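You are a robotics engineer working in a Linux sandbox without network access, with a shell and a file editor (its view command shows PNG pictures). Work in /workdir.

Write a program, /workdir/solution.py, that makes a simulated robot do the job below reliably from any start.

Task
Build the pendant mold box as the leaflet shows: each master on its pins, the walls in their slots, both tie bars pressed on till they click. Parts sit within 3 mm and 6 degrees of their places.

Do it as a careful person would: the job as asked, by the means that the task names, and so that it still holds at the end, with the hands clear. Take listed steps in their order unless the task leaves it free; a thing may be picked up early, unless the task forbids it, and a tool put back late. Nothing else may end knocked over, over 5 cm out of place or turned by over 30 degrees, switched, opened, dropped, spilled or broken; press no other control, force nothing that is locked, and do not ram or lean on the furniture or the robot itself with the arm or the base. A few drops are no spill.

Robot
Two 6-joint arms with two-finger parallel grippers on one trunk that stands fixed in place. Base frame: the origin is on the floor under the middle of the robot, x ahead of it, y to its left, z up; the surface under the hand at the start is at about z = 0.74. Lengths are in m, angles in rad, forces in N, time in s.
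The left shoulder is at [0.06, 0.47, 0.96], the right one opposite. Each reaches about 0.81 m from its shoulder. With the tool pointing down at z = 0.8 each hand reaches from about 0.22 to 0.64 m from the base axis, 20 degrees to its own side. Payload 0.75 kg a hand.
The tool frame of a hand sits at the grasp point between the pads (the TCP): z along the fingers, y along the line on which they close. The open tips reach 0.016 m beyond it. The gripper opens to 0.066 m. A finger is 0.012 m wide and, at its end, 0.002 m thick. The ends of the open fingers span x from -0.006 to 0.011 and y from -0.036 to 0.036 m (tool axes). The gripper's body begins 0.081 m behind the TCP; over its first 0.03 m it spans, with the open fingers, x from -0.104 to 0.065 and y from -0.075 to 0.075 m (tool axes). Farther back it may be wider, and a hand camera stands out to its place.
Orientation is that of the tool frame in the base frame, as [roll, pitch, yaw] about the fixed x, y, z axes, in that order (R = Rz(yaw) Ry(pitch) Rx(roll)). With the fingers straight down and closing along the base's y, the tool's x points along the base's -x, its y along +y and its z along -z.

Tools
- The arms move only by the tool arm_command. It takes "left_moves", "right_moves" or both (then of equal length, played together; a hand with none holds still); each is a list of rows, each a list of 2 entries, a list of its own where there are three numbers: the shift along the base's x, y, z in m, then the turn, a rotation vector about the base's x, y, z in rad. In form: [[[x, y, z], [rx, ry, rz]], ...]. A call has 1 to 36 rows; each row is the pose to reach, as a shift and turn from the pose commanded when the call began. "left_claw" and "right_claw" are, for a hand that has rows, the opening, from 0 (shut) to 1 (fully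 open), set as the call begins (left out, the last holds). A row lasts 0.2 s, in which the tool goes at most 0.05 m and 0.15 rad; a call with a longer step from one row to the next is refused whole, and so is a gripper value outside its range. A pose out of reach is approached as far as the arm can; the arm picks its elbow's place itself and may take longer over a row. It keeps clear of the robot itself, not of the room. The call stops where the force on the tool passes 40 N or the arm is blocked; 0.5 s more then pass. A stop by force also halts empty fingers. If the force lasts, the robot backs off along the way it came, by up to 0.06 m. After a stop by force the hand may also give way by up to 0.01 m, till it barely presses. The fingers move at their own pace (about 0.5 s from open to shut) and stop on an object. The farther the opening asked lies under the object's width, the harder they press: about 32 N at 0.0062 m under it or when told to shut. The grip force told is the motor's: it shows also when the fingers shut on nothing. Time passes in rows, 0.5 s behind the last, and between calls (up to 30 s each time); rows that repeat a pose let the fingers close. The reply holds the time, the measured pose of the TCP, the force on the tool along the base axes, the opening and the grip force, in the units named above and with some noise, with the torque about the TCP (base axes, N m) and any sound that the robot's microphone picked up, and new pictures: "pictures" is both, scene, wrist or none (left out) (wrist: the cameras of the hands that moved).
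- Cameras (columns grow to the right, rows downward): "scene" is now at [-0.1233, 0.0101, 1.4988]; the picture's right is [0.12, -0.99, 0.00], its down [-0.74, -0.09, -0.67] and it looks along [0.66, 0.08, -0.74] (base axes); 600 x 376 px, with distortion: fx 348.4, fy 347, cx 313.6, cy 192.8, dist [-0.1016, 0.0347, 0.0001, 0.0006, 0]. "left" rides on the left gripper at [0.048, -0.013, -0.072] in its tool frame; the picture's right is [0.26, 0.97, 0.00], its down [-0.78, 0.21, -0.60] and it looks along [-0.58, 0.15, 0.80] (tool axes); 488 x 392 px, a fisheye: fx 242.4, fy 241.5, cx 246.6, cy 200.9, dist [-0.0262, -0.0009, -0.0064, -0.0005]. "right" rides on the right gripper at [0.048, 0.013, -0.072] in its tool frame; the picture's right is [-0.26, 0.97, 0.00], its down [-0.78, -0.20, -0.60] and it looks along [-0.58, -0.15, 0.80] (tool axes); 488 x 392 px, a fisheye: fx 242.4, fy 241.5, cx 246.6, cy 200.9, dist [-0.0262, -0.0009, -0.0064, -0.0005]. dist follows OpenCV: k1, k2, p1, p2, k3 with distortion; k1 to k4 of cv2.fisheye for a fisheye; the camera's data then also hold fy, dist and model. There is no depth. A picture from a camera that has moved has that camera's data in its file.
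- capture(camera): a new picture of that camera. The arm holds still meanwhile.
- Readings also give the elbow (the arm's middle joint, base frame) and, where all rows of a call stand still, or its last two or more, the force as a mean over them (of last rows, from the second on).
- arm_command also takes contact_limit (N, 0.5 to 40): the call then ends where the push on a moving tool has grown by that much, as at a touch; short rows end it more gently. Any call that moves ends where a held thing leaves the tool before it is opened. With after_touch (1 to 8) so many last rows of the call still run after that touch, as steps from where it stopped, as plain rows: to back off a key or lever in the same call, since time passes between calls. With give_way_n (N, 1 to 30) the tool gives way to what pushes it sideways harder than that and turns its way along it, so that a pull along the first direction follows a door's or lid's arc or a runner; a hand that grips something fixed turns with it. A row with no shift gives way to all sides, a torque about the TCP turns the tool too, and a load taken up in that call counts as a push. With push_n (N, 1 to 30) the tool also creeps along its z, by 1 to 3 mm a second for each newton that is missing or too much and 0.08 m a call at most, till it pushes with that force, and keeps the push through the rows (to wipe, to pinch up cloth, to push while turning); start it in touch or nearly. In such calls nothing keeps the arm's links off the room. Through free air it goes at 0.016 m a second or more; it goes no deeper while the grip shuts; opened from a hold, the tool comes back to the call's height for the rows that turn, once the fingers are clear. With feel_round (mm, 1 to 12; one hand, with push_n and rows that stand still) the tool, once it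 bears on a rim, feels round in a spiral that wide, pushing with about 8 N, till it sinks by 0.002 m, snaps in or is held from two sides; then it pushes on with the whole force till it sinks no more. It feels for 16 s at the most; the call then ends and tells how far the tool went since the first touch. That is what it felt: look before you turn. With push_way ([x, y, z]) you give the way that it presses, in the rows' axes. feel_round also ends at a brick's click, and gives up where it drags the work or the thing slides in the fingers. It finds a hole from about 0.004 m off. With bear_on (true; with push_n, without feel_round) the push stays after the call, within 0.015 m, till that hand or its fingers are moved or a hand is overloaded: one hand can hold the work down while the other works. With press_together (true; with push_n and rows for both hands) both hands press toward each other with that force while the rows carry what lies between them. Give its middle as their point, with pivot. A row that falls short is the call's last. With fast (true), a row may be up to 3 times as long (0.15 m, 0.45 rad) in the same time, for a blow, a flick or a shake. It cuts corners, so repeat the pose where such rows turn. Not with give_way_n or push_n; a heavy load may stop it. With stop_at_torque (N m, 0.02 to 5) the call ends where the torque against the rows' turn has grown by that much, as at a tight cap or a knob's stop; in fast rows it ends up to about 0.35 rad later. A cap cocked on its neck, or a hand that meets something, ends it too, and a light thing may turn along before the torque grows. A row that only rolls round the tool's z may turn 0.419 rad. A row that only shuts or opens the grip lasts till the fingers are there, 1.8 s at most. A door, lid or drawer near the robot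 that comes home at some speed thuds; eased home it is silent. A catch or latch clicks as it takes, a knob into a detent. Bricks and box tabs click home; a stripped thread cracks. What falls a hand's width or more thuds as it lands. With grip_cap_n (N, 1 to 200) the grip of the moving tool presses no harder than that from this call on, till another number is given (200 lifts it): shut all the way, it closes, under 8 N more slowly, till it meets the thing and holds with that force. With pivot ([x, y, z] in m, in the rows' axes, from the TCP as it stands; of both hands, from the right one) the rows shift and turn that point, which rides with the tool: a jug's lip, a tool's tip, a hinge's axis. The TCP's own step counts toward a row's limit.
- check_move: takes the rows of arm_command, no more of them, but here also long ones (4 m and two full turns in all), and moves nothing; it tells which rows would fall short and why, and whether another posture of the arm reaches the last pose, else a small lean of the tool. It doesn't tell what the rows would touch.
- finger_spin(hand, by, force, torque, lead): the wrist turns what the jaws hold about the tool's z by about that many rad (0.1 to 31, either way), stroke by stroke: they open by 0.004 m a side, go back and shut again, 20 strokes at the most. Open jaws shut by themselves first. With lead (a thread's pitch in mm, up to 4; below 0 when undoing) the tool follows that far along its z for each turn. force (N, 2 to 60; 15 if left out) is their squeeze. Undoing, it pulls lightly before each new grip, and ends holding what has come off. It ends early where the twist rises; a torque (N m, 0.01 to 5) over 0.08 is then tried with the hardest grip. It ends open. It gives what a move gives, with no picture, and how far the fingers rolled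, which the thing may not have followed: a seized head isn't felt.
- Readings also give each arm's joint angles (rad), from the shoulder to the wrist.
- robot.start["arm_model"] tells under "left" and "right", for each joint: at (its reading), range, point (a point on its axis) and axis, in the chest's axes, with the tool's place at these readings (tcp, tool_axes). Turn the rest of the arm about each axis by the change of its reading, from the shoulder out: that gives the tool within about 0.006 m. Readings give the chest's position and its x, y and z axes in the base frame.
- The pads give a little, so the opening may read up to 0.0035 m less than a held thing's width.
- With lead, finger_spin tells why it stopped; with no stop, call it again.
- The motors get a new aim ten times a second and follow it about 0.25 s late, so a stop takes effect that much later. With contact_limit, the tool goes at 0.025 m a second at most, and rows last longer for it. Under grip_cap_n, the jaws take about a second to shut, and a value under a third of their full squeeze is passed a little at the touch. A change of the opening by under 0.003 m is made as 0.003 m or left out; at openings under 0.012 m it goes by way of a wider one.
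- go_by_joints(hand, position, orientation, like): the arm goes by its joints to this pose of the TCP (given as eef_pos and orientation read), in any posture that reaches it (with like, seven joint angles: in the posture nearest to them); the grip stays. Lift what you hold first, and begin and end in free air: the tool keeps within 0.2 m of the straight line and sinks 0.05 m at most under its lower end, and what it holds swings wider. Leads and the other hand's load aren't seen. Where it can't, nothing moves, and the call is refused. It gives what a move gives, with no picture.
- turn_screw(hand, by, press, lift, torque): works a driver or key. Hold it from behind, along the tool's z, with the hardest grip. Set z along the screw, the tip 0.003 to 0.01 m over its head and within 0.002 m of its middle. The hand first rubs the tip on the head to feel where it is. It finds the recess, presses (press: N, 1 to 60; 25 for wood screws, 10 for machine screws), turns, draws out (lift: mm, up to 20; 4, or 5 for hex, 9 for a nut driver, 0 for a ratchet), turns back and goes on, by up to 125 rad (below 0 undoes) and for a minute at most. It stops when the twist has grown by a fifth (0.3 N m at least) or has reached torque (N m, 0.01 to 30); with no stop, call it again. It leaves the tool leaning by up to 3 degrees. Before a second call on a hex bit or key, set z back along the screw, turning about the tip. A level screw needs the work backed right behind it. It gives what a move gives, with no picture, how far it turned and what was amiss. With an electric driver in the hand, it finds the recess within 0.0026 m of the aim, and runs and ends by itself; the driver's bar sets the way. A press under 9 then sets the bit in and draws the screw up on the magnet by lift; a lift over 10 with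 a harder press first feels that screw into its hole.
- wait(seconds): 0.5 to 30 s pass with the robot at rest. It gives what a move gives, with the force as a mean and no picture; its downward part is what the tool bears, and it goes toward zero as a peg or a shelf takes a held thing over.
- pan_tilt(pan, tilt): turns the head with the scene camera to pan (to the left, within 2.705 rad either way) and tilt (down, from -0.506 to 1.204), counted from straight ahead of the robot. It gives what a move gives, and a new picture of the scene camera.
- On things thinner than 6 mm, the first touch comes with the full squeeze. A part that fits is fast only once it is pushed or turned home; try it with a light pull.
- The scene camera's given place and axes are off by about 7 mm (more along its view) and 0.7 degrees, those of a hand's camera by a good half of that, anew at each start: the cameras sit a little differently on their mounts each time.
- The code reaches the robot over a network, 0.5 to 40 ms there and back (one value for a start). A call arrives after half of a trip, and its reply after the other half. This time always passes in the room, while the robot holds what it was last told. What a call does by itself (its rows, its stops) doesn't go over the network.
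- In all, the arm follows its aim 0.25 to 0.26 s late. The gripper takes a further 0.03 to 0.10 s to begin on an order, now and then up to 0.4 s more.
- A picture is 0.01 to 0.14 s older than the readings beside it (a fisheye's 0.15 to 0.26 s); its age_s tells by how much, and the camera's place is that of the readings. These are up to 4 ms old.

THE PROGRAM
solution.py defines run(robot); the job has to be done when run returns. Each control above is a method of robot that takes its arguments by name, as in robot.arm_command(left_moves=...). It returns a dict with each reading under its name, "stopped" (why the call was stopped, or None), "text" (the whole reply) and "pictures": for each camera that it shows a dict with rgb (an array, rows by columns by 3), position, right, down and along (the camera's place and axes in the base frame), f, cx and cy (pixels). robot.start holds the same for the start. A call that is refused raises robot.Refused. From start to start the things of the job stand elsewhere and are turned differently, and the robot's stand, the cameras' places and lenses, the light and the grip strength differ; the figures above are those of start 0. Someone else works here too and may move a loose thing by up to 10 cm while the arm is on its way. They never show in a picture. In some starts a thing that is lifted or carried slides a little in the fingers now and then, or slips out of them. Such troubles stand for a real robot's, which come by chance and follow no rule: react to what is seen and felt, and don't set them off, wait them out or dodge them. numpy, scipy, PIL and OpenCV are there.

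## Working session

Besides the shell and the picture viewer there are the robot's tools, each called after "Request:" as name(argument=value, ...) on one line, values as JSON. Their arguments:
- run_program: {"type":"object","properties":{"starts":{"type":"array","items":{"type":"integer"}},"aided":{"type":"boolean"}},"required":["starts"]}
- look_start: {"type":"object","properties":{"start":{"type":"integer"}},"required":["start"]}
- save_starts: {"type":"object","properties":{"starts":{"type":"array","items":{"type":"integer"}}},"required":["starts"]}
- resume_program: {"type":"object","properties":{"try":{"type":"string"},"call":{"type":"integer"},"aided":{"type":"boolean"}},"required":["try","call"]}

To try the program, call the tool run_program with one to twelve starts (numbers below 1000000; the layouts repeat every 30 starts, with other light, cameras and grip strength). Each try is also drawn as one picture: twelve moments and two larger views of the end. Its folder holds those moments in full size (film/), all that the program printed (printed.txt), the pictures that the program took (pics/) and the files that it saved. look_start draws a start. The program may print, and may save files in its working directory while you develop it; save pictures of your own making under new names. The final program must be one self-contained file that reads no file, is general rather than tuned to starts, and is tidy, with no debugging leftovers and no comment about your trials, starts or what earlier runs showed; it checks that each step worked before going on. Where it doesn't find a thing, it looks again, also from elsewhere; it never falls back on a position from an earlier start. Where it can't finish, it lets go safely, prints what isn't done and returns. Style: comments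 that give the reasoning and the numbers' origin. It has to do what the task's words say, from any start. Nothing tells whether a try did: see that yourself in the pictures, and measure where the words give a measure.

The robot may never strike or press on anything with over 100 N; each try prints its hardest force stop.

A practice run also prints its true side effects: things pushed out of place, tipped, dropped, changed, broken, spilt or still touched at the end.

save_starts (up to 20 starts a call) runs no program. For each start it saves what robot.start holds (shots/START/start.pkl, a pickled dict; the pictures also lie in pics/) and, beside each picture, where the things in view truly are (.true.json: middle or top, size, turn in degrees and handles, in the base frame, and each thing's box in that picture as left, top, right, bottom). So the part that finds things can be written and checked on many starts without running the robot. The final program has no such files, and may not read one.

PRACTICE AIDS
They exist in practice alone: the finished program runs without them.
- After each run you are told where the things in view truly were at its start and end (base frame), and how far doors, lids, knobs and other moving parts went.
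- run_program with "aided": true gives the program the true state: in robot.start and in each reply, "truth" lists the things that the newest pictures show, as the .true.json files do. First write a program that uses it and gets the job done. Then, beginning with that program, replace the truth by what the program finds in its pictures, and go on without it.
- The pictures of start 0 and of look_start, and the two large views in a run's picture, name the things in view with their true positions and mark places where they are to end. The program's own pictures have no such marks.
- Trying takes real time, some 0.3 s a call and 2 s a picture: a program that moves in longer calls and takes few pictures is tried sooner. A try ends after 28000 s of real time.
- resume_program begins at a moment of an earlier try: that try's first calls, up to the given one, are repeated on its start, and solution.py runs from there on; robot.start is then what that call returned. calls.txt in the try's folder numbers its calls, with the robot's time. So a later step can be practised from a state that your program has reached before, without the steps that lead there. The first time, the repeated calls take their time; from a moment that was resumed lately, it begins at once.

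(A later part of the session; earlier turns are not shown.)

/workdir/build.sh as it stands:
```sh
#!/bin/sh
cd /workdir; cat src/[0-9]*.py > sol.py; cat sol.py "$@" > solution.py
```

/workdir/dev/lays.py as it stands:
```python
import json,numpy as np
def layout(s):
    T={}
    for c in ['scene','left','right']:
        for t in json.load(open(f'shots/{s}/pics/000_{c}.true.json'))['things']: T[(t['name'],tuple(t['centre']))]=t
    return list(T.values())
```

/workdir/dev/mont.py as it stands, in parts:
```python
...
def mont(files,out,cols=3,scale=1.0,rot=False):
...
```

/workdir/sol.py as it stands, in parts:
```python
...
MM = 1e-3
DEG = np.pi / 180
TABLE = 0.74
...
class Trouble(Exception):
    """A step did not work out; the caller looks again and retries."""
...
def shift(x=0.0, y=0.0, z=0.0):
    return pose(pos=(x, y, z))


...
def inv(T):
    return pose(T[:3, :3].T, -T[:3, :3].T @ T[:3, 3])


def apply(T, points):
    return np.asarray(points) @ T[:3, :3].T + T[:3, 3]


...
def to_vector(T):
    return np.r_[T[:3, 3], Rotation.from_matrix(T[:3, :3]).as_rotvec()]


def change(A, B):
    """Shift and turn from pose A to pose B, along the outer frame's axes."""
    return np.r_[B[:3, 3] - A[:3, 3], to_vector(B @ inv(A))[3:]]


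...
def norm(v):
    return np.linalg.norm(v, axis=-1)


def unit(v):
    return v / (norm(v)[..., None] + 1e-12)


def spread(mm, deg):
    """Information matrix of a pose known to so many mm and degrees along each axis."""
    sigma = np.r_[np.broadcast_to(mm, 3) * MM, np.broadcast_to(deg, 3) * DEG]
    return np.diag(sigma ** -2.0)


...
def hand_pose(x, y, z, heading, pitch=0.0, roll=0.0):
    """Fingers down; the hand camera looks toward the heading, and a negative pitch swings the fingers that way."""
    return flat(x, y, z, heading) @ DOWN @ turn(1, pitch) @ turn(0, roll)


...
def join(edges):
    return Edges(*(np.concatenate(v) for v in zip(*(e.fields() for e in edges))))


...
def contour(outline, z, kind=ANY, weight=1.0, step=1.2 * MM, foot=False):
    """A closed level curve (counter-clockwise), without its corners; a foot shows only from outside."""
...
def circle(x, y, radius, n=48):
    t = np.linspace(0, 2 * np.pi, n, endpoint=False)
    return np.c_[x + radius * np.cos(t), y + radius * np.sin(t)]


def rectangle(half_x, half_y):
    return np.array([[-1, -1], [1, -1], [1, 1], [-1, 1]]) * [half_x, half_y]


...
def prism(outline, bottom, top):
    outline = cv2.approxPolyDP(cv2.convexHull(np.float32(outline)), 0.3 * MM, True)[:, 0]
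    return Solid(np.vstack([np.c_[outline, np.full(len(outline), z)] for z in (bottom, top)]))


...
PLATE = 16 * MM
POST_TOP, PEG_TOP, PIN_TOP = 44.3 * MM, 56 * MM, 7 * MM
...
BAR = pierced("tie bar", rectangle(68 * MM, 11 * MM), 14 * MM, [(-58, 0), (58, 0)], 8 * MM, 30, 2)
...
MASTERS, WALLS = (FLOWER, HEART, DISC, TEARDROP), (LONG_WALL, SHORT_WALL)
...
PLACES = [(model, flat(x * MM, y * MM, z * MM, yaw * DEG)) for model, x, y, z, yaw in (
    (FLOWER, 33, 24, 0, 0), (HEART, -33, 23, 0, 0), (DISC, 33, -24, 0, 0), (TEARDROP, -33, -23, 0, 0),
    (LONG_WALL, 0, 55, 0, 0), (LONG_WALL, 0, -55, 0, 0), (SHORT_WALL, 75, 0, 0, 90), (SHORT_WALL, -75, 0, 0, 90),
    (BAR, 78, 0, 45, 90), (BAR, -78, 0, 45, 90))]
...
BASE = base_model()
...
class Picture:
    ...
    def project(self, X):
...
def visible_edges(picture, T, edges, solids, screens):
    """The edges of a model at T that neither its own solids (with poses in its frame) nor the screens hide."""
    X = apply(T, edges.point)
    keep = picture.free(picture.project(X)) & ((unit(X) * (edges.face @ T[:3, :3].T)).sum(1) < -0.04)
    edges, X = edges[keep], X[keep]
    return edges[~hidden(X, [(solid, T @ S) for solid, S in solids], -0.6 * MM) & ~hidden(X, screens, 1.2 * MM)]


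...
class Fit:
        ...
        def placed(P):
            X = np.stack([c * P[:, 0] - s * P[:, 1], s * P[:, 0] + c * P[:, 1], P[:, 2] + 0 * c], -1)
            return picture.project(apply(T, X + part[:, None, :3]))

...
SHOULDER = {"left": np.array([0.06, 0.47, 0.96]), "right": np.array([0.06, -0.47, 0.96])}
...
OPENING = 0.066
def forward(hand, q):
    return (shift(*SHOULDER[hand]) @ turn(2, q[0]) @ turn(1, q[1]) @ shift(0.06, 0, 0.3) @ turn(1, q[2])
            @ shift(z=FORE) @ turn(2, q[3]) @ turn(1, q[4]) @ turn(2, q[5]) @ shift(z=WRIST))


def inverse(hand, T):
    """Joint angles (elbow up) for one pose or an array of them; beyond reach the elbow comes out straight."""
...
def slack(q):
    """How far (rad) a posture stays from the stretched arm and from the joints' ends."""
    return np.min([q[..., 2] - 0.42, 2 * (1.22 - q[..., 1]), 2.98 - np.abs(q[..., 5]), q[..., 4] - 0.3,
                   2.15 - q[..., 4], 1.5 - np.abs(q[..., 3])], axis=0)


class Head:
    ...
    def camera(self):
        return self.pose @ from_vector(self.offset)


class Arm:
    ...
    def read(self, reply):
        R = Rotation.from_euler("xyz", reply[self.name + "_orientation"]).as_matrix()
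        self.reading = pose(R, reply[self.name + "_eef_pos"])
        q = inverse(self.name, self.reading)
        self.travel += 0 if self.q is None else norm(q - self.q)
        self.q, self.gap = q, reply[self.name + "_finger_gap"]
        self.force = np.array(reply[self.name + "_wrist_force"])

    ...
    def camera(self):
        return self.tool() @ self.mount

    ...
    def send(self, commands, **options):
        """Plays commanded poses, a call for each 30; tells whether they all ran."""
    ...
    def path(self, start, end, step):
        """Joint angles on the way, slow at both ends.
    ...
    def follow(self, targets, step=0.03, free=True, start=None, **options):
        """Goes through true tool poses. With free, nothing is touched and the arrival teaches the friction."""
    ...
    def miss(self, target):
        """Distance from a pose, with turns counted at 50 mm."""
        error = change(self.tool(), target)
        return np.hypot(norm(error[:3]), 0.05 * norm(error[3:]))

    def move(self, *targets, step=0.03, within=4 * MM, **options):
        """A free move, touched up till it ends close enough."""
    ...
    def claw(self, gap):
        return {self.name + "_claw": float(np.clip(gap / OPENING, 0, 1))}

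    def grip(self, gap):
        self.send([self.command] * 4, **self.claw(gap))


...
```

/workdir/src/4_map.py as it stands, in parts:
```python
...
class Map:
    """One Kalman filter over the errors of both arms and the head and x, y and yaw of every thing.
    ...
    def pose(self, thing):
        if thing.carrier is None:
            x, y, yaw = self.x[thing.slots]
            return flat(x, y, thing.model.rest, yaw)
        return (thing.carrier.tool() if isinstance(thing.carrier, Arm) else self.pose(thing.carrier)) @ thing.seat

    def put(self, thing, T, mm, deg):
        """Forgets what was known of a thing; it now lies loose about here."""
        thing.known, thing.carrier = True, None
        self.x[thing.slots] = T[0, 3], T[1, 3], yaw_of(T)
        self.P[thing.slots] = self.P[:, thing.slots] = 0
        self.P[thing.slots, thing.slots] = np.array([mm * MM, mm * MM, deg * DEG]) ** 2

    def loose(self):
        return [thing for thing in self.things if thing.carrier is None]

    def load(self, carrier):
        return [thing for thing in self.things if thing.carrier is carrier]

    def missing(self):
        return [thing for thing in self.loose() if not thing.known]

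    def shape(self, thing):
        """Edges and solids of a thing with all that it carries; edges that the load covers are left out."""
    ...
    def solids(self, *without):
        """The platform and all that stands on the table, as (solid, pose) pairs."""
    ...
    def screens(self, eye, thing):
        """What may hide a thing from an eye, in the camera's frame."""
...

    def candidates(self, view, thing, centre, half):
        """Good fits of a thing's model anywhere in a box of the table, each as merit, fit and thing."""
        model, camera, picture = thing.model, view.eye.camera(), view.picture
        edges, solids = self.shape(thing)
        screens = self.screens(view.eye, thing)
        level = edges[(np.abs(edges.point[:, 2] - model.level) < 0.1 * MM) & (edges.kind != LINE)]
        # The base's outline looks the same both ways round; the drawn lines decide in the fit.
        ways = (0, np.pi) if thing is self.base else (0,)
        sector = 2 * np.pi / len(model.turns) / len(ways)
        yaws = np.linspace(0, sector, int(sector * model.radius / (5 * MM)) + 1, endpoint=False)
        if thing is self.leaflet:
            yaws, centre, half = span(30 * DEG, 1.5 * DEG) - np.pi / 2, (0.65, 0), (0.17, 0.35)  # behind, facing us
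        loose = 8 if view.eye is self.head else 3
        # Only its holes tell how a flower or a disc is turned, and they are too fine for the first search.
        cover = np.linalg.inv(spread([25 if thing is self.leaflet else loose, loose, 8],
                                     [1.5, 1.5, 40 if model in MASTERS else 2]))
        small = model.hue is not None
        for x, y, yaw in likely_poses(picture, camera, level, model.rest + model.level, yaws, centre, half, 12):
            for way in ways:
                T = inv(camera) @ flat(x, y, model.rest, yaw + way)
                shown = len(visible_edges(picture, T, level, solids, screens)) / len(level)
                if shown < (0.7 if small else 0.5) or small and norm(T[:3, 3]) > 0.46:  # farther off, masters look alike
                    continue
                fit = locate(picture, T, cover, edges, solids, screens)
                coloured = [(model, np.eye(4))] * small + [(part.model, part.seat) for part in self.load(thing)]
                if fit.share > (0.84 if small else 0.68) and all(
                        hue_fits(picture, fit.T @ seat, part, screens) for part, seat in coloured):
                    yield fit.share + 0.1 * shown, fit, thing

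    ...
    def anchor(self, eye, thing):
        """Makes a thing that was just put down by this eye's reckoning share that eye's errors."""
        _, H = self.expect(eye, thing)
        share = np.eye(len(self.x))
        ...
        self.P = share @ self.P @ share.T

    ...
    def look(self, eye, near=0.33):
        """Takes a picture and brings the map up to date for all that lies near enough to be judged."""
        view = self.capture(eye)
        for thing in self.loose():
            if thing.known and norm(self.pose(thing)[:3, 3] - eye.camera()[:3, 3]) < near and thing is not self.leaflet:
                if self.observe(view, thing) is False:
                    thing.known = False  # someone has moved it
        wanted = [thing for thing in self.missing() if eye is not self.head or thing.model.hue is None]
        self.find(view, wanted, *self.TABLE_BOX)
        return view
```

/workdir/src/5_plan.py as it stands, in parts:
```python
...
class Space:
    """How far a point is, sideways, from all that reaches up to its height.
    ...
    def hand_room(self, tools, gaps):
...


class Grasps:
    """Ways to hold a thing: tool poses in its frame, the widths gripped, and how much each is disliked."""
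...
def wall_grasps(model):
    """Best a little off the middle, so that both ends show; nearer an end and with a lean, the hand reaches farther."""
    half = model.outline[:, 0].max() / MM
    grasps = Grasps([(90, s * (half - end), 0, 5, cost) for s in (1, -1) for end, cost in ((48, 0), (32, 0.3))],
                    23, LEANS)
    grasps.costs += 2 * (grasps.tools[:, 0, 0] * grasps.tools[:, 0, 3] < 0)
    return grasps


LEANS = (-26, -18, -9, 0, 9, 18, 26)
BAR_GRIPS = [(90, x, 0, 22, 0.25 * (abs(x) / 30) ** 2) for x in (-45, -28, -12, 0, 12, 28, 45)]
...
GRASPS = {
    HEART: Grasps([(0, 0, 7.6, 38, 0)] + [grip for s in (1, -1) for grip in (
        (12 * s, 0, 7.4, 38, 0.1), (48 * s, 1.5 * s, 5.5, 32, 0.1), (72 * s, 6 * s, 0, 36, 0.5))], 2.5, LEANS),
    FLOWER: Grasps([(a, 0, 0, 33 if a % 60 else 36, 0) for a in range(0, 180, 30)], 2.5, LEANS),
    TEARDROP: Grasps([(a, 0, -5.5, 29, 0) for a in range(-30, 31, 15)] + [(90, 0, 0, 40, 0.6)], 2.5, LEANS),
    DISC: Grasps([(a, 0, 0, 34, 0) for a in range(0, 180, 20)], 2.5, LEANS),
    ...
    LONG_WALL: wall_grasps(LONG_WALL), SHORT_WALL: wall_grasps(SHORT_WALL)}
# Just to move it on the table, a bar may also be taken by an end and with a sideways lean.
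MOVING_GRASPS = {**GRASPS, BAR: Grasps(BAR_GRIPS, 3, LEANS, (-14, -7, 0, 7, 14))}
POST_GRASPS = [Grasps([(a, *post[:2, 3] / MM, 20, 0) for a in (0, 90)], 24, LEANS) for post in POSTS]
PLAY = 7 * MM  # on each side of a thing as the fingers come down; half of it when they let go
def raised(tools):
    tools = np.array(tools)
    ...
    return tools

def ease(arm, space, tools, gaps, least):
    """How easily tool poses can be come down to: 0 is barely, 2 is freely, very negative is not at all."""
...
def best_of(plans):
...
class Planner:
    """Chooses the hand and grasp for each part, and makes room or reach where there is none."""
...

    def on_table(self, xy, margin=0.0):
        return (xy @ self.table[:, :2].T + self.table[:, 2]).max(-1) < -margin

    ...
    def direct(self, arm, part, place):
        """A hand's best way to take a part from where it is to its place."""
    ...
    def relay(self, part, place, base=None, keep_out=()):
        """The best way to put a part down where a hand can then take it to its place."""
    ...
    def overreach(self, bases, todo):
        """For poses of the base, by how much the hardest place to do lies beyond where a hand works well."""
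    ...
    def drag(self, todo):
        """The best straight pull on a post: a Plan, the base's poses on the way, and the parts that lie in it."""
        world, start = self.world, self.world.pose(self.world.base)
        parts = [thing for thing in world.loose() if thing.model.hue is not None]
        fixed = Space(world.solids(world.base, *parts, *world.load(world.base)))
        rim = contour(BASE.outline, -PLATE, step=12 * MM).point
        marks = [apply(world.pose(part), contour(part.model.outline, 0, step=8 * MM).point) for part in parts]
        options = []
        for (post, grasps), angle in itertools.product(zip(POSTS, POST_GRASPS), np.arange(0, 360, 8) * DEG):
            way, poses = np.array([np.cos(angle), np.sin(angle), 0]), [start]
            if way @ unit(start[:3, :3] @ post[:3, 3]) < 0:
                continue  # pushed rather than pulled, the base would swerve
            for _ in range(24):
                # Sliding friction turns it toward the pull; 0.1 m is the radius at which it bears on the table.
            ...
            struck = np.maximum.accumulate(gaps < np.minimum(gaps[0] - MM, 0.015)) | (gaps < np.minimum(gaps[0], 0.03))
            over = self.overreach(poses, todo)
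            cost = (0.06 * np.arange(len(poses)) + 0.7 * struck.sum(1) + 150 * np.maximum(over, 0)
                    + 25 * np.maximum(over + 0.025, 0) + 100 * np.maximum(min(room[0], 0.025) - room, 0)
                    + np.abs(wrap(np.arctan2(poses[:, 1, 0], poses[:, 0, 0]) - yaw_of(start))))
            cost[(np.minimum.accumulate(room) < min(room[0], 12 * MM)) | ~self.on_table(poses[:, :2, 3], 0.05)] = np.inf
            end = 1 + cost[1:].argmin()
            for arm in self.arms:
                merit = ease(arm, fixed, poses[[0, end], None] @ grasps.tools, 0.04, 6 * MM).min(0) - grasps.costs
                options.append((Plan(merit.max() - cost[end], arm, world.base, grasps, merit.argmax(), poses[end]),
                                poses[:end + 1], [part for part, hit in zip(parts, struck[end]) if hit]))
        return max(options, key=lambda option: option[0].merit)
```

```bash
cd /workdir && df -h . | tail -1 && python - <<'E'
p='src/5_plan.py';s=open(p).read()
s=s.replace('''# Just to move it on the table, a bar may also be taken by an end and with a sideways lean.
MOVING_GRASPS = {**GRASPS, BAR: Grasps(BAR_GRIPS, 3, LEANS, (-14, -7, 0, 7, 14))}
''','''# Just to move it on the table, a bar may also be taken by an end and with a sideways lean.
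MOVING_GRASPS = {**GRASPS, BAR: Grasps(BAR_GRIPS, 2.5, LEANS, (-20, -14, -7, 0, 7, 14, 20))}
''')
s=s.replace("LEANS = (-26, -18, -9, 0, 9, 18, 26)","LEANS = (-35, -26, -18, -9, 0, 9, 18, 26)  # beyond these the camera or the housing nears the table")
s=s.replace("                    23, LEANS)","                    23, LEANS[1:])")
s=s.replace('''        fixed = Space(world.solids(world.base, *parts, *world.load(world.base)))
''','''        now, fixed = Space(world.solids()), Space(world.solids(world.base, *parts, *world.load(world.base)))
''')
s=s.replace('''                merit = ease(arm, fixed, poses[[0, end], None] @ grasps.tools, 0.04, 6 * MM).min(0) - grasps.costs
''','''                merit = np.minimum(ease(arm, now, start @ grasps.tools, 0.044, 5 * MM),
                                   ease(arm, fixed, poses[end] @ grasps.tools, 0.044, 8 * MM)) - grasps.costs
''')
s=s.replace('''    def on_table(self''','''    def route(self, arm, target):
        """Poses that lead to a target: up, across and down, by way of points nearer the shoulder if need be."""
        def drawn_in(T, by):
            return shift(*by * unit(SHOULDER[arm.name][:2] - T[:2, 3]), by) @ T

        space, options = Space(self.world.solids()), []
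        ends = [max(T, raised(T), key=lambda T: T[2, 3]) for T in (arm.tool(), target)]
        for by in (0, 0.04, 0.08, 0.13):
            stops = [ends[0], *(drawn_in(T, by) for T in ends if by), ends[1]]
            q = inverse(arm.name, np.array(stops))
            q = np.array(sum((arm.path(a, b, 0.02) for a, b in zip(q, q[1:])), []))
            tools = np.array([forward(arm.name, row) for row in q])
            room = space.hand_room(tools, arm.gap)
            if arm.held:
                room = np.minimum(room, space.room(tools @ arm.held.seat, contour(arm.held.model.outline, -8 * MM).point))
            # The ends are what they are; only what is tighter than both counts against a route.
            options.append((min(room.min() - min(room[0], room[-1], 0.03), 0) + min(slack(q).min(), 0) - 0.02 * by, stops))
        return max(options, key=lambda option: option[0])[1] + [target]

    def on_table(self''')
open(p,'w').write(s)

p='src/4_map.py';s=open(p).read()
s=s.replace('''    def candidates(self''','''    def observe_held(self, view):
        """Fits the part in the hand that took the picture; tells whether it is there."""
        arm, part = view.eye, view.eye.held
        fit = locate(view.picture, inv(arm.mount) @ part.seat, np.linalg.inv(spread(2.5, [2, 2, 5])), *self.shape(part),
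                     self.screens(arm, part))
        if fit.share > 0.6:
            part.seat = arm.mount @ fit.T
            view.seen.add(part)

    def candidates(self''')
s=s.replace('''        view = self.capture(eye)
        for thing in self.loose():''','''        view = self.capture(eye)
        if eye.held:
            self.observe_held(view)
        for thing in self.loose():''')
open(p,'w').write(s)
E
cat > src/6_job.py <<'E'
# ---------------------------------------------------------------- the job

# Wrist views of the table for the left hand, mirrored for the right: x, y, z, heading and pitch in degrees.
# The first two take in all that the hands reach; the others look past the fingers and behind things.
LOOKOUTS = ((0.29, 0.17, 0.98, 0, 0), (0.46, 0.19, 0.98, 0, -10), (0.36, 0.06, 0.96, -40, 0),
            (0.5, 0.3, 0.97, 15, -10), (0.24, 0.33, 0.98, -50, 0), (0.24, 0.05, 0.98, -60, 0))


def entry_height(model):
    """How far above its place a part first meets the pins, posts or pegs."""
    return PIN_TOP if model in MASTERS else POST_TOP if model in WALLS else PEG_TOP - 45 * MM


class Job:
    def __init__(self, robot):
        self.robot, self.world, self.planner = robot, Map(robot), None
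        self.arms = (self.world.left, self.world.right)
        self.placed = {}  # index of a place -> the part in it

    def todo(self):
        return [k for k in range(len(PLACES)) if k not in self.placed]

    # ------------------------------------------------------------ getting about and looking

    def park(self, arm):
        """Out of the other hand's way and of the head's view."""
        target = hand_pose(0.3, np.sign(SHOULDER[arm.name][1]) * 0.44, 1.04, 0)
        if arm.miss(target) > 0.04:
            arm.move(*self.route(arm, target), within=0.03)

    def route(self, arm, target):
        return self.planner.route(arm, target) if self.planner else [target]

    def travel(self, arm, target, **options):
        self.park(self.arms[arm is self.world.left])
        arm.move(*self.route(arm, target), **options)

    def survey(self):
        """Looks over the table till every thing has been found."""
        world = self.world
        if any(thing.model.hue is None for thing in world.missing()):
            for arm in self.arms:
                self.park(arm)
            for pan in (0, 0.25, -0.25):
                self.robot.pan_tilt(pan=pan, tilt=0.87)
                world.look(world.head, 0)
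                if all(thing.model.hue is not None for thing in world.missing()):
                    break
        for first in range(0, len(LOOKOUTS), 2):
            for arm, side in zip(self.arms, (1, -1)):
                for x, y, z, heading, pitch in LOOKOUTS[first:first + 2]:
                    if not world.missing() and (first or self.planner):
                        return
                    self.travel(arm, hand_pose(x, side * y, z, side * heading * DEG, pitch * DEG), within=0.03,
                                **arm.claw(OPENING))
                    world.look(arm, 0.45)

    def see(self, arm, *things):
        """Looks, and insists on these things being in the picture."""
        view = self.world.look(arm)
        for thing in things:
            if thing not in view.seen:
                raise Trouble("the %s was not where it was expected" % thing.model.name)
        return view

    # ------------------------------------------------------------ taking and setting down

    def grasp(self, plan, play=PLAY):
        """Comes down on a thing by sight and shuts the fingers on it."""
        world, arm, part = self.world, plan.arm, plan.part
        planned = world.pose(part)
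        self.travel(arm, raised(planned @ plan.grasp), **arm.claw(plan.width + 2 * play))
        for lift in (0.03, 0):
            self.see(arm, part.carrier or part)
            moved = change(planned, world.pose(part))
            if norm(moved[:3]) > 12 * MM or norm(moved[3:]) > 10 * DEG:
                raise Trouble("the %s has been moved" % part.model.name)
            arm.move(shift(z=lift) @ world.pose(part) @ plan.grasp, step=0.015, within=2 * MM)
        arm.grip(0)
        if abs(arm.gap + 2 * MM - plan.width) > 4 * MM or arm.gap < 0.6 * MM:
            arm.grip(plan.width + 2 * play)
            raise Trouble("the fingers missed the %s" % part.model.name)

    def pick(self, plan):
        arm, part = plan.arm, plan.part
        self.grasp(plan)
        arm.held, part.carrier, part.seat = part, arm, inv(plan.grasp)
        arm.move(raised(arm.tool()), step=0.015, within=0.02)

    def let_go(self, arm, play):
        """Opens just enough to clear the thing, where the hand stands, and lifts off."""
        gap = arm.gap + 2 * MM + play
        arm.follow([arm.tool()], **arm.claw(gap), free=False)
        arm.grip(gap)
        arm.held = None
        arm.move(shift(z=0.035) @ arm.tool(), step=0.012, within=0.02)

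    def set_down(self, plan):
        """Puts the held part on a free spot of the table."""
        world, arm, part = self.world, plan.arm, plan.part
        self.travel(arm, raised(plan.goal @ plan.grasp))
        self.see(arm, part)
        tool = plan.goal @ plan.grasp
        lowest = apply(tool @ part.seat, part.model.solids[0].points)[:, 2].min()
        arm.move(shift(z=TABLE + 6 * MM - lowest) @ tool, step=0.015)
        arm.follow([shift(z=TABLE - 2 * MM - lowest) @ tool], step=0.004, free=False)
        world.put(part, world.pose(part), 3, 5)
        world.anchor(arm, part)
        self.let_go(arm, 2 * PLAY)
        self.see(arm, part)

    def drag(self, plan, poses):
        """Pulls the base along by a post."""
        world, arm = self.world, plan.arm
        self.grasp(plan, 12 * MM)
        correction = inv(poses[0]) @ world.pose(world.base)
        arm.follow([T @ correction @ plan.grasp for T in poses[2::2]] + [poses[-1] @ correction @ plan.grasp],
                   step=0.012, free=False)
        world.put(world.base, arm.tool() @ inv(plan.grasp), 8, 7)
        world.anchor(arm, world.base)
        self.let_go(arm, 20 * MM)
        arm.move(raised(arm.tool()), within=0.02)
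        self.see(arm, world.base)

    # ------------------------------------------------------------ putting parts in

    def height(self, plan):
        """How far the held part is above its place."""
        return (inv(self.world.pose(self.world.base) @ plan.goal) @ self.world.pose(plan.part))[2, 3]

    def insert(self, plan, k):
        world, arm, part = self.world, plan.arm, plan.part
        entry = entry_height(part.model)

        def tool_at(height):
            return world.pose(world.base) @ shift(z=height) @ plan.goal @ inv(part.seat)

        self.travel(arm, raised(tool_at(0)))
        self.see(arm, part, world.base)
        for attempt in range(4):
            for lift in (10, 4):
                arm.move(tool_at(entry + lift * MM), step=0.012, within=1.2 * MM)
                self.see(arm, part, world.base)
            trace("hover", plan)
            arm.follow([tool_at(entry + 2 * MM), tool_at(entry - 6 * MM)], step=0.003, free=False)
            trace("down", plan)
            if self.height(plan) > entry - 3 * MM:
                arm.send([arm.command] * 2, push_n=8, feel_round=4, push_way=[0, 0, -1])
                trace("felt", plan)
            if self.height(plan) < entry - 3 * MM:
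                break
        else:
            raise Trouble("the %s did not go in" % part.model.name)
        seated = shift(z=-self.height(plan)) @ arm.tool()
        arm.follow([shift(z=-4 * MM) @ seated], step=0.006, free=False)
        trace("seated", plan)
        if part.model is BAR:
            arm.send([arm.command] * 15, push_n=28, push_way=[0, 0, -1])
            trace("pressed", plan)
        part.carrier, part.seat, self.placed[k] = world.base, plan.goal, part
        self.let_go(arm, PLAY)
        self.see(arm, world.base)

    # ------------------------------------------------------------ deciding what comes next

    def bring_base_near(self):
        plan, poses, in_the_way = self.planner.drag(self.todo())
        if plan.merit < -20:
            raise Trouble("there is no room to pull the base within reach")
        if not in_the_way:
            return self.drag(plan, poses)
        part, margin = in_the_way[0], prism(rectangle(0.115, 0.095), -PLATE, 0)
        keep_out = [(BASE.solids[0], T) for T in poses[::2]] + [(solid, plan.goal) for solid in BASE.solids + [margin]]
        self.pass_on(self.planner.relay(part, next(T for model, T in PLACES if model is part.model), plan.goal, keep_out))

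    def pass_on(self, plan):
        if plan.merit < -20:
            raise Trouble("no hand can take the %s" % plan.part.model.name)
        self.pick(plan)
        self.set_down(plan)

    def step(self):
        world, planner, todo = self.world, self.planner, self.todo()
        if world.missing():
            self.survey()
        if planner.overreach(world.pose(world.base)[None], todo)[0] > 3 * MM:
            return self.bring_base_near()
        model = PLACES[todo[0]][0]
        parts = [part for part in world.things if part.model is model and part not in self.placed.values()]
        plans = {k: best_of(planner.direct(arm, part, PLACES[k][1]) for part in parts for arm in self.arms)
                 for k in todo if PLACES[k][0] is model}
        # Of two like places, the harder wall goes first, while there is a choice; of the bars, the easier.
        k = (min if model in WALLS else max)(plans, key=lambda k: plans[k].merit)
        if plans[k].merit > (-20 if model in WALLS else 1.5):
            self.pick(plans[k])
            self.insert(plans[k], k)
        elif model in WALLS:
            self.bring_base_near()
        else:
            self.pass_on(best_of(planner.relay(part, PLACES[k][1]) for part in parts))


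def run(robot):
    job = Job(robot)
    job.survey()
    job.planner = Planner(job.world)
    for _ in range(30):
        if job.todo():
            job.step()
    for arm in job.arms:
        job.park(arm)
E
cat > dev/rec.py <<'E'


# ======== development recorder
import pickle,time,traceback,copy,io
np.set_printoptions(linewidth=200,suppress=True)
U6=np.r_[[MM]*3,[DEG]*3]
class Rec:
    n=0;job=None;looks=0;last=''
class Proxy:
    def __init__(s,r): s.__dict__['r']=r
    def __getattr__(s,k):
        v=getattr(s.r,k)
        if k in('start','Refused'): return v
        def call(**kw):
            Rec.n+=1;rep=v(**kw)
            if k=='arm_command':
                Rec.last=rep['text']
                extra=[l for l in rep['text'].split('\n') if not l.startswith(('time','left_','right_','chest','head pan'))]
                if extra or rep['stopped']: print('   [%d] %s | stopped=%s'%(Rec.n,' / '.join(extra)[:400],rep['stopped']))
            return rep
        return call
def overlay(m,view,sc=2):
    P=view.picture;im=cv2.resize(P.rgb[...,::-1],None,fx=sc,fy=sc,interpolation=cv2.INTER_CUBIC)
    for t in [t for t in m.loose() if t.known]+([view.eye.held] if view.eye.held else []):
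        e,s=m.shape(t)
        if not len(e): continue
        T=inv(view.eye.camera())@m.pose(t);e=visible_edges(P,T,e,s,m.screens(view.eye,t))
        for u in P.project(apply(T,e.point)): cv2.circle(im,tuple(int(v) for v in np.round((u*sc+(sc-1)/2)*8)),5,(0,255,0) if t in view.seen else (0,0,255),-1,cv2.LINE_AA,3)
    return im
class Pk(pickle.Pickler):
    def persistent_id(s,o):
        if isinstance(o,Proxy): return 'robot'
        if isinstance(o,Model): return o.name
def dump(o,name):
    with open(name,'wb') as f: Pk(f).dump(o)
FITS=[]
_locate=locate
def locate(*a,**k):
    f=_locate(*a,**k);FITS.append((a[1],a[2],f));return f
def fitline(thing):
    if not FITS: return ''
    T,C,f=FITS[-1];d=to_vector(inv(T)@f.T)
    return '%s n%d sh%.2f m%.0f d%s'%(thing.model.name[:5],f.count,f.share,d@np.linalg.inv(C)@d,(d/U6).round(1))
LINES=[]
_obs=Map.observe
def observe(s,view,thing,*a):
    FITS.clear();r=_obs(s,view,thing,*a)
    if r is False or r and (thing is s.base and view.eye.held or a): LINES.append(('LOST ' if r is False else 'found ' if a else '')+fitline(thing))
    return r
Map.observe=observe
_held=Map.observe_held
def observe_held(s,view):
    FITS.clear();r=_held(s,view);LINES.append('held '+fitline(view.eye.held));return r
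Map.observe_held=observe_held
_cap=Map.capture
def capture(s,eye):
    v=_cap(s,eye);Rec.looks+=1
    if SAVE:
        g=[(a,a.glances) for a in(s.left,s.right)]
        for a,_ in g: a.glances=[0]*5
        P=copy.copy(v.picture);P.smooth=None;P.blocked=None;P.rgb=cv2.imencode('.png',P.rgb)[1]
        dump((s,eye,P),'look%03d.pkl'%Rec.looks)
        for a,x in g: a.glances=x
    return v
Map.capture=capture
_look=Map.look
def look(s,eye,*a):
    LINES.clear();t0=time.process_time();v=_look(s,eye,*a)
    print('  L%d[%d] %s %.1fs seen:%s | %s'%(Rec.looks,Rec.n,eye.name[0],time.process_time()-t0,','.join(sorted(t.model.name[:2] for t in v.seen)),' | '.join(LINES)))
    if SAVE: cv2.imwrite('look%03d.jpg'%Rec.looks,overlay(s,v),[cv2.IMWRITE_JPEG_QUALITY,88])
    return v
Map.look=look
def trace(tag,plan):
    w=Rec.job.world;d=to_vector(inv(w.pose(w.base)@plan.goal)@w.pose(plan.part))
    print('  %s[%d] %s F%s gap%.1f'%(tag,Rec.n,(d/U6).round(1),plan.arm.force.round(0),plan.arm.gap*1000))
def wrapstep(name):
    f=getattr(Job,name)
    def g(s,plan,*a,**k):
        print('%s[%d] %s %s merit %.1f lean %.0f slack %.2f'%(name.upper(),Rec.n,plan.arm.name,plan.part.model.name,plan.merit,np.arccos(-plan.grasp[2,2])/DEG,slack(plan.arm.q)))
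        return f(s,plan,*a,**k)
    setattr(Job,name,g)
for _n in('pick','insert','set_down','drag'): wrapstep(_n)
_init=Job.__init__
def init(s,robot): Rec.job=s;_init(s,robot)
Job.__init__=init
_tinit=Trouble.__init__
def tinit(s,*a): print('TROUBLE[%d]'%Rec.n,*a);_tinit(s,*a)
Trouble.__init__=tinit
SAVE=True
_run=run
def run(robot):
    t0=time.time()
    try: _run(Proxy(robot))
    except Exception: print(traceback.format_exc()[-1500:])
    print('END calls',Rec.n,'looks',Rec.looks,'real %.0fs cpu %.0fs'%(time.time()-t0,time.process_time()))
E
./build.sh dev/rec.py && python -c "import solution" && python dev/t14.py 4 7 10 17
```

```text
/dev/vda        252G  1.9G   80G   3% /
4 10s over 78 move tie b l 9.5 DRAG l 10cm -6° m1.0 over -26 fl/l 3.9 r>9.7 he/l 3.9 r>9.4 di/l 3.7 te/l 3.1 lo/l 3.7 lo/l 3.9 sh/l 3.7 sh/l 4.0 ti/l 3.5 r>7.7 ti/l 3.8
7 8s over 36 DRAG l 4cm 0° m0.8 over 1 DRAG l 1cm 2° m1.2 over -6 fl/l 3.6 he/l 3.8 di/l 3.6 te/l 4.0 lo/l 3.4 lo/l 4.0 sh/l 3.3 sh/l 4.0 ti/l 1.6 r>-93.4 ti/l 3.2
10 9s over 0 DRAG r 1cm -0° m1.2 over -2 fl/r 3.7 r>9.1 he/r 3.9 di/r 3.5 te/r 3.7 lo/r -98.0 lo/r 2.6 sh/l 3.2 sh/l 3.4 r>8.5 ti/l 3.2 ti/r 3.6
17 8s over 45 DRAG l 9cm -22° m0.1 over 0 DRAG l 2cm -5° m1.3 over -15 fl/r 3.2 he/r 2.9 di/r 3.2 r>9.0 te/l 4.0 lo/l 3.4 lo/l 3.9 sh/l 3.7 sh/l 4.0 ti/l 3.5 ti/r 3.5
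```

Request:
run_program(starts=[16])

```text
start 16: the program ran to its end; ended at 9 s after 4 calls; force stops 0; side effects: none; picture: runs/013_start16/film.png
truly, at the start (base frame, m): mold box base middle [0.347, 0.072, 0.776], turned 179.0 degrees; heart master middle [0.197, 0.178, 0.746], turned 90.0 degrees; flower master middle [0.383, -0.166, 0.746], turned 161.0 degrees; teardrop master middle [0.232, -0.053, 0.746], turned -110.0 degrees; disc master middle [0.246, -0.167, 0.746], turned 56.0 degrees; long mold wall middle [0.309, 0.238, 0.77], turned -87.0 degrees; short mold wall middle [0.359, 0.241, 0.77], turned -87.0 degrees; long mold wall middle [0.409, 0.243, 0.77], turned -87.0 degrees; short mold wall middle [0.459, 0.246, 0.77], turned -87.0 degrees; tie bar middle [0.493, -0.195, 0.747], turned -149.0 degrees; tie bar middle [0.506, 0.09, 0.747], turned -150.0 degrees; wall rack middle [0.384, 0.242, 0.749], turned -87.0 degrees; pendant mold box leaflet middle [0.71, 0.041, 0.873], turned -85.0 degrees
truly, at the end (base frame, m): mold box base middle [0.347, 0.072, 0.776], turned 179.0 degrees; heart master middle [0.197, 0.178, 0.746], turned 90.0 degrees; flower master middle [0.383, -0.166, 0.746], turned 161.0 degrees; teardrop master middle [0.232, -0.053, 0.746], turned -110.0 degrees; disc master middle [0.246, -0.167, 0.746], turned 56.0 degrees; long mold wall middle [0.309, 0.238, 0.77], turned -87.0 degrees; short mold wall middle [0.359, 0.241, 0.77], turned -87.0 degrees; long mold wall middle [0.409, 0.243, 0.77], turned -87.0 degrees; short mold wall middle [0.459, 0.246, 0.77], turned -87.0 degrees; tie bar middle [0.493, -0.195, 0.747], turned -149.0 degrees; tie bar middle [0.506, 0.09, 0.747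], turned -150.0 degrees; wall rack middle [0.384, 0.242, 0.749], turned -87.0 degrees
   [1] left joints allow a turn about the tool's z of: [3.142, -2.793] | stopped=None
   [2] right joints allow a turn about the tool's z of: [2.793, -3.142] | stopped=None
Traceback (most recent call last):
  File "solution.py", line 1602, in run
    try: _run(Proxy(robot))
         ~~~~^^^^^^^^^^^^^^
  File "solution.py", line 1503, in run
    job.survey()
    ~~~~~~~~~~^^
  File "solution.py", line 1344, in survey
    world.look(world.head, 0)
    ~~~~~~~~~~^^^^^^^^^^^^^^^
  File "solution.py", line 1577, in look
    LINES.clear();t0=time.process_time();v=_look(s,eye,*a)
                                           ~~~~~^^^^^^^^^^
  File "solution.py", line 1008, in look
    view = self.capture(eye)
  File "solution.py", line 1571, in capture
    dump((s,eye,P),'look%03d.pkl'%Rec.looks)
    ~~~~^^^^^^^^^^^^^^^^^^^^^^^^^^^^^^^^^^^^
  File "solution.py", line 1544, in dump
    with open(name,'wb') as f: Pk(f).dump(o)
                               ~~~~~~~~~~^^^
_pickle.PicklingError: Can't pickle <class '<run_path>.Map'>: import of module '<run_path>' failed

END calls 4 looks 1 real 5s cpu 1s
```

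```bash
cd /workdir && python - <<'E'
p='dev/rec.py';s=open(p).read()
s=s.replace("class Rec:","""import sys,types,builtins
_m=types.ModuleType('sol')
for _k,_v in list(globals().items()):
    if isinstance(_v,type) and _v.__module__==__name__: _v.__module__='sol';setattr(_m,_k,_v)
sys.modules['sol']=_m
def print(*a):
    with open('log.txt','a') as f: builtins.print(*a,file=f)
class Rec:""")
s=s.replace("""if not l.startswith(('time','left_','right_','chest','head pan'))]""","""if not l.startswith(('time','left_','right_','chest','head pan','left joints','right joints'))]""")
s=s.replace("    except Exception: print(traceback.format_exc()[-1500:])\n    print('END","    except Exception: print(traceback.format_exc()[-1500:]);builtins.print(traceback.format_exc()[-200:])\n    builtins.print('END")
open(p,'w').write(s)
E
./build.sh dev/rec.py && python -c "import solution"
```

```text
(no output)
```

Request:
run_program(starts=[16])

```text
start 16: the program ran to its end; ended at 58 s after 21 calls; force stops 0; side effects: none; picture: runs/014_start16/film.png
truly, at the start (base frame, m): mold box base middle [0.347, 0.072, 0.776], turned 179.0 degrees; heart master middle [0.197, 0.178, 0.746], turned 90.0 degrees; flower master middle [0.383, -0.166, 0.746], turned 161.0 degrees; teardrop master middle [0.232, -0.053, 0.746], turned -110.0 degrees; disc master middle [0.246, -0.167, 0.746], turned 56.0 degrees; long mold wall middle [0.309, 0.238, 0.77], turned -87.0 degrees; short mold wall middle [0.359, 0.241, 0.77], turned -87.0 degrees; long mold wall middle [0.409, 0.243, 0.77], turned -87.0 degrees; short mold wall middle [0.459, 0.246, 0.77], turned -87.0 degrees; tie bar middle [0.493, -0.195, 0.747], turned -149.0 degrees; tie bar middle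 [0.506, 0.09, 0.747], turned -150.0 degrees; wall rack middle [0.384, 0.242, 0.749], turned -87.0 degrees; pendant mold box leaflet middle [0.71, 0.041, 0.873], turned -85.0 degrees
truly, at the end (base frame, m): mold box base middle [0.347, 0.072, 0.776], turned 179.0 degrees; heart master middle [0.197, 0.178, 0.746], turned 90.0 degrees; flower master middle [0.327, -0.128, 0.748], turned -172.0 degrees; teardrop master middle [0.232, -0.053, 0.746], turned -110.0 degrees; disc master middle [0.246, -0.167, 0.746], turned 56.0 degrees; long mold wall middle [0.309, 0.238, 0.77], turned -87.0 degrees; short mold wall middle [0.359, 0.241, 0.77], turned -87.0 degrees; long mold wall middle [0.409, 0.243, 0.77], turned -87.0 degrees; short mold wall middle [0.459, 0.246, 0.77], turned -87.0 degrees; tie bar middle [0.493, -0.195, 0.747], turned -149.0 degrees; tie bar middle [0.506, 0.09, 0.747], turned -150.0 degrees; wall rack middle [0.384, 0.242, 0.749], turned -87.0 degrees; pendant mold box leaflet middle [0.71, 0.041, 0.873], turned -85.0 degrees
~~~~~^^^^^^^^^^^^^^^^^^^^^^^^^^^^^^^^^^^^^
  File "solution.py", line 803, in move
    raise Trouble("the %s arm was stopped on its way" % self.name)
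sol.Trouble: the right arm was stopped on its way

END calls 21 looks 7 real 58s cpu 19s
```

```bash
cd /workdir/runs/014_start16 && ls && cat log.txt | head -30; tail -3 calls.txt | cut -c1-300
```

```text
calls.txt
film
film.png
log.txt
look001.jpg
look001.pkl
look002.jpg
look002.pkl
look003.jpg
look003.pkl
look004.jpg
look004.pkl
look005.jpg
look005.pkl
look006.jpg
look006.pkl
look007.jpg
look007.pkl
pics
printed.txt
solution.py
  L1[4] s 10.0s seen:ba,le,ra | found leafl n178 sh1.00 m1 d[-0.1 -3.1  9.3  0.3  0.   0. ] | found base n986 sh0.94 m1 d[ 0.8  0.1 -1.2  0.2 -0.6  0. ] | found rack n591 sh0.87 m11 d[  0.5  -1.3 -16.8   1.4   0.2   0. ]
  L2[6] l 3.2s seen:ba,he,ra,te | found teard n143 sh0.98 m0 d[ 0.4  0.2 -0.3  0.6 -0.4  0.1] | found heart n115 sh0.93 m1 d[-0.  -0.1 -3.6 -0.6  0.4  0. ]
  L3[8] l 1.8s seen:ra,ti | found tie b n444 sh0.99 m10 d[ 1.7 -0.1 -1.6  1.7  0.8  0.2]
  L4[11] r 1.7s seen:ba,di,fl,te,ti | found disc  n118 sh1.00 m1 d[ 0.   0.  -6.2  0.2  0.  -0. ] | found flowe n148 sh0.99 m0 d[ 0.2  0.   2.5 -0.2 -0.7  0.1] | found tie b n448 sh0.98 m1 d[ 1.1  1.6 -1.2 -0.2  0.6  0.5]
  L5[13] r 0.1s seen:ti,ti | 
PICK[13] right flower master merit 3.9 lean 9 slack 0.86
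  L6[15] r 0.1s seen:fl,ti | 
  L7[17] r 0.2s seen:fl,ti | 
INSERT[20] right flower master merit 3.9 lean 9 slack 0.89
   [21] heard: thud / stopped in row 15 (right hand): the held thing left the tool; the commanded pose is now the measured one | stopped=stopped in row 15 (right hand): the held thing left the tool; the commanded pose is now the measured one
TROUBLE[21] the right arm was stopped on its way
Traceback (most recent call last):
  File "solution.py", line 1609, in run
    try: _run(Proxy(robot))
         ~~~~^^^^^^^^^^^^^^
  File "solution.py", line 1507, in run
    job.step()
    ~~~~~~~~^^
  File "solution.py", line 1494, in step
    self.insert(plans[k], k)
    ~~~~~~~~~~~^^^^^^^^^^^^^
  File "solution.py", line 1596, in g
    return f(s,plan,*a,**k)
  File "solution.py", line 1436, in insert
    self.travel(arm, raised(tool_at(0)))
    ~~~~~~~~~~~^^^^^^^^^^^^^^^^^^^^^^^^^
  File "solution.py", line 1334, in travel
    arm.move(*self.route(arm, target), **options)
    ~~~~~~~~^^^^^^^^^^^^^^^^^^^^^^^^^^^^^^^^^^^^^
  File "solution.py", line 803, in move
19 51.0 s arm_command
20 54.1 s arm_command
21 57.6 s arm_command
```

View /workdir/runs/014_start16/film.png

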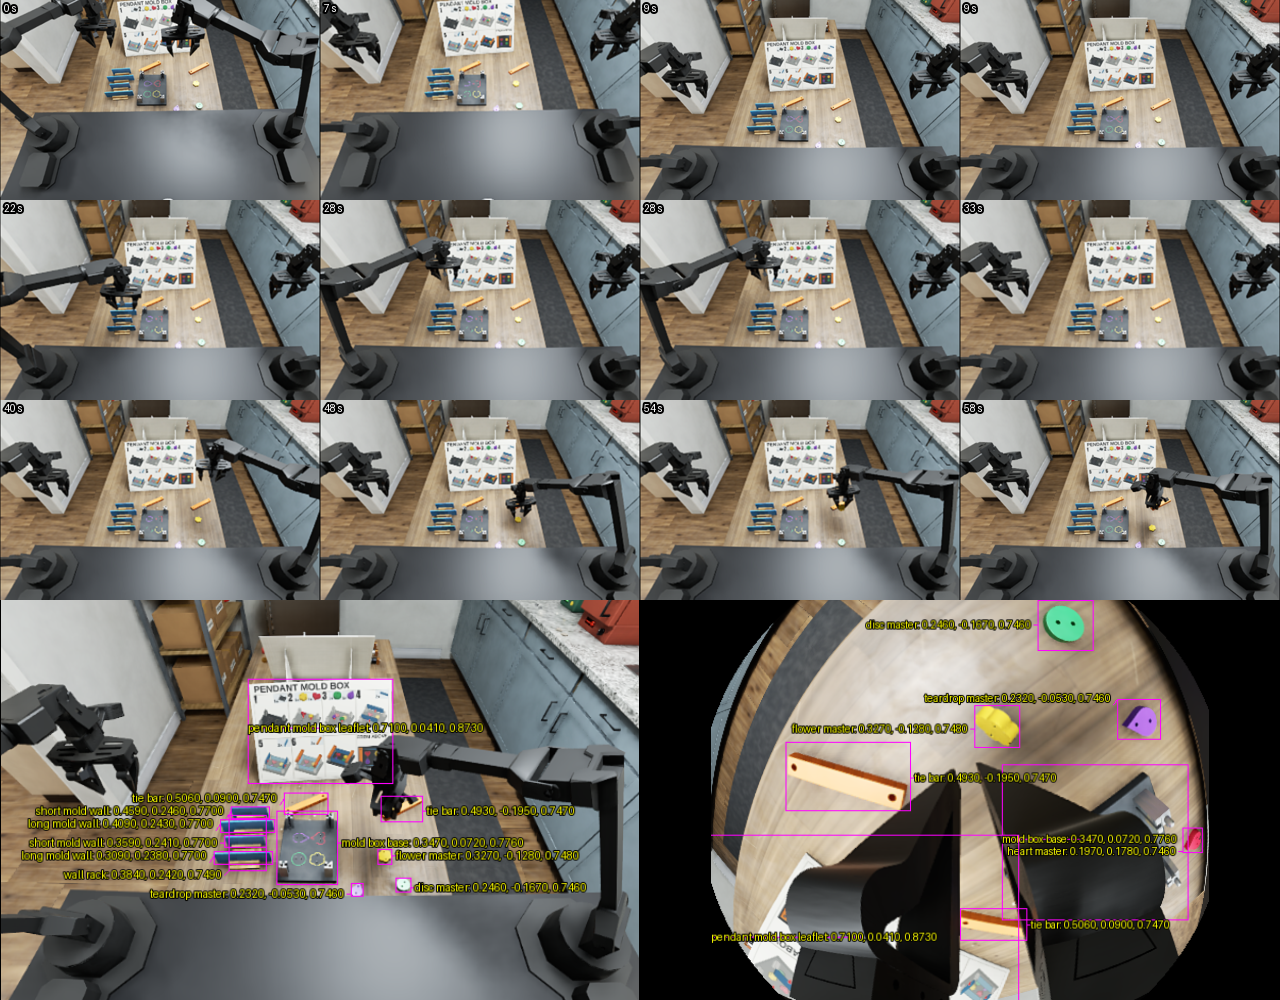

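```bash
cd /workdir && cat dev/mont.py; ls runs/014_start16/film; python -c "
import sys;sys.path.insert(0,'dev')
from mont import mont
import cv2
mont([cv2.imread('runs/014_start16/look%03d.jpg'%k) for k in (6,7)],'v/a.png',2,.7)"
```

```text
import sys,cv2,numpy as np
def mont(files,out,cols=3,scale=1.0,rot=False):
    ims=[]
    for f in files:
        im=cv2.imread(f) if isinstance(f,str) else f
        if rot: im=im[::-1,::-1].copy()
        if scale!=1: im=cv2.resize(im,None,fx=scale,fy=scale,interpolation=cv2.INTER_CUBIC)
        if isinstance(f,str): cv2.putText(im,f.split('/')[-1][:-4],(5,20),0,0.6,(0,255,255),2)
        ims.append(im)
    h=max(i.shape[0] for i in ims); w=max(i.shape[1] for i in ims)
    ims=[cv2.copyMakeBorder(i,0,h-i.shape[0],0,w-i.shape[1],0) for i in ims]
    while len(ims)%cols: ims.append(np.zeros_like(ims[0]))
    cv2.imwrite(out,np.vstack([np.hstack(ims[i:i+cols]) for i in range(0,len(ims),cols)]))
if __name__=='__main__':
    out,cols,scale,rot=sys.argv[1:5]
    mont(sys.argv[5:],out,int(cols),float(scale),int(rot))
00_0s.png
01_7s.png
02_9s.png
03_9s.png
04_22s.png
05_28s.png
06_28s.png
07_33s.png
08_40s.png
09_48s.png
10_54s.png
11_58s.png
```

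View /workdir/v/a.png

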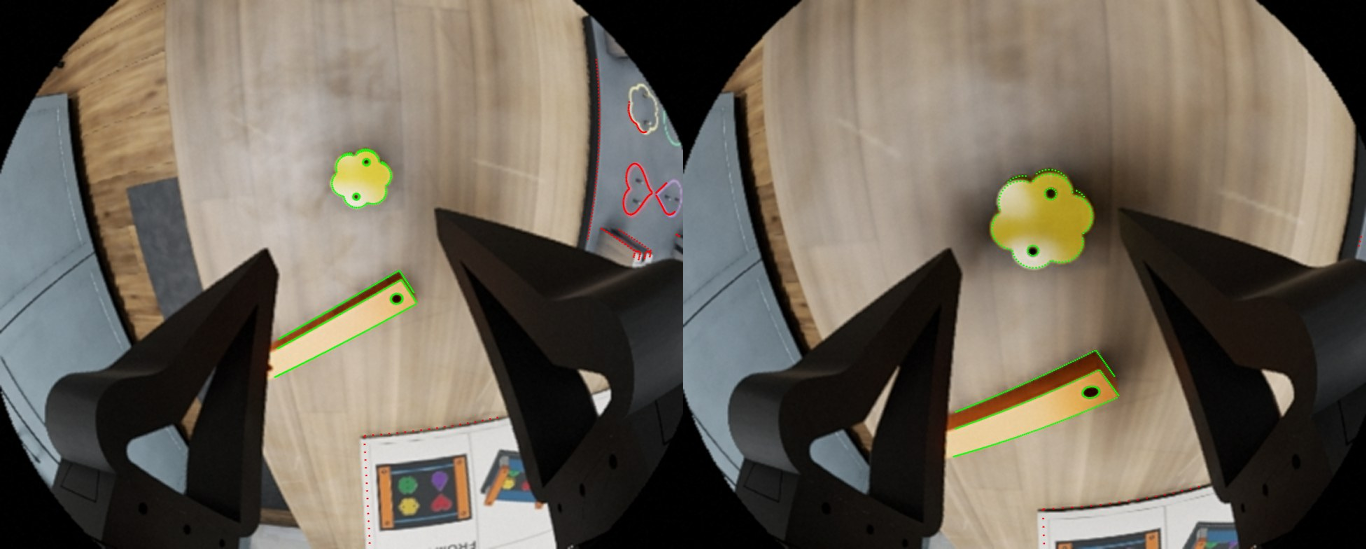

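```bash
cd /workdir && python - <<'E'
p='src/6_job.py';s=open(p).read()
s=s.replace('''        arm.move(raised(arm.tool()), step=0.015, within=0.02)

''','''        trace("gripped", plan)
        arm.move(raised(arm.tool()), step=0.015, within=0.02)
        self.see(arm, part)

''')
s=s.replace('''        if job.todo():
            job.step()
''','''        if job.todo():
            try:
                job.step()
            except Trouble:
                job.recover()
''')
s=s.replace('''    def step(self):''','''    def recover(self):
        for arm in self.arms:
            if arm.held:
                if arm.gap > 0.6 * MM:
                    raise RuntimeError("still holding")
                arm.held.known, arm.held.carrier, arm.held = False, None, None
                self.robot.wait(seconds=2)
                arm.grip(OPENING)
                self.world.look(arm)

    def step(self):''')
open(p,'w').write(s)
E
./build.sh dev/rec.py && python -c "import solution"
```

```text
(no output)
```

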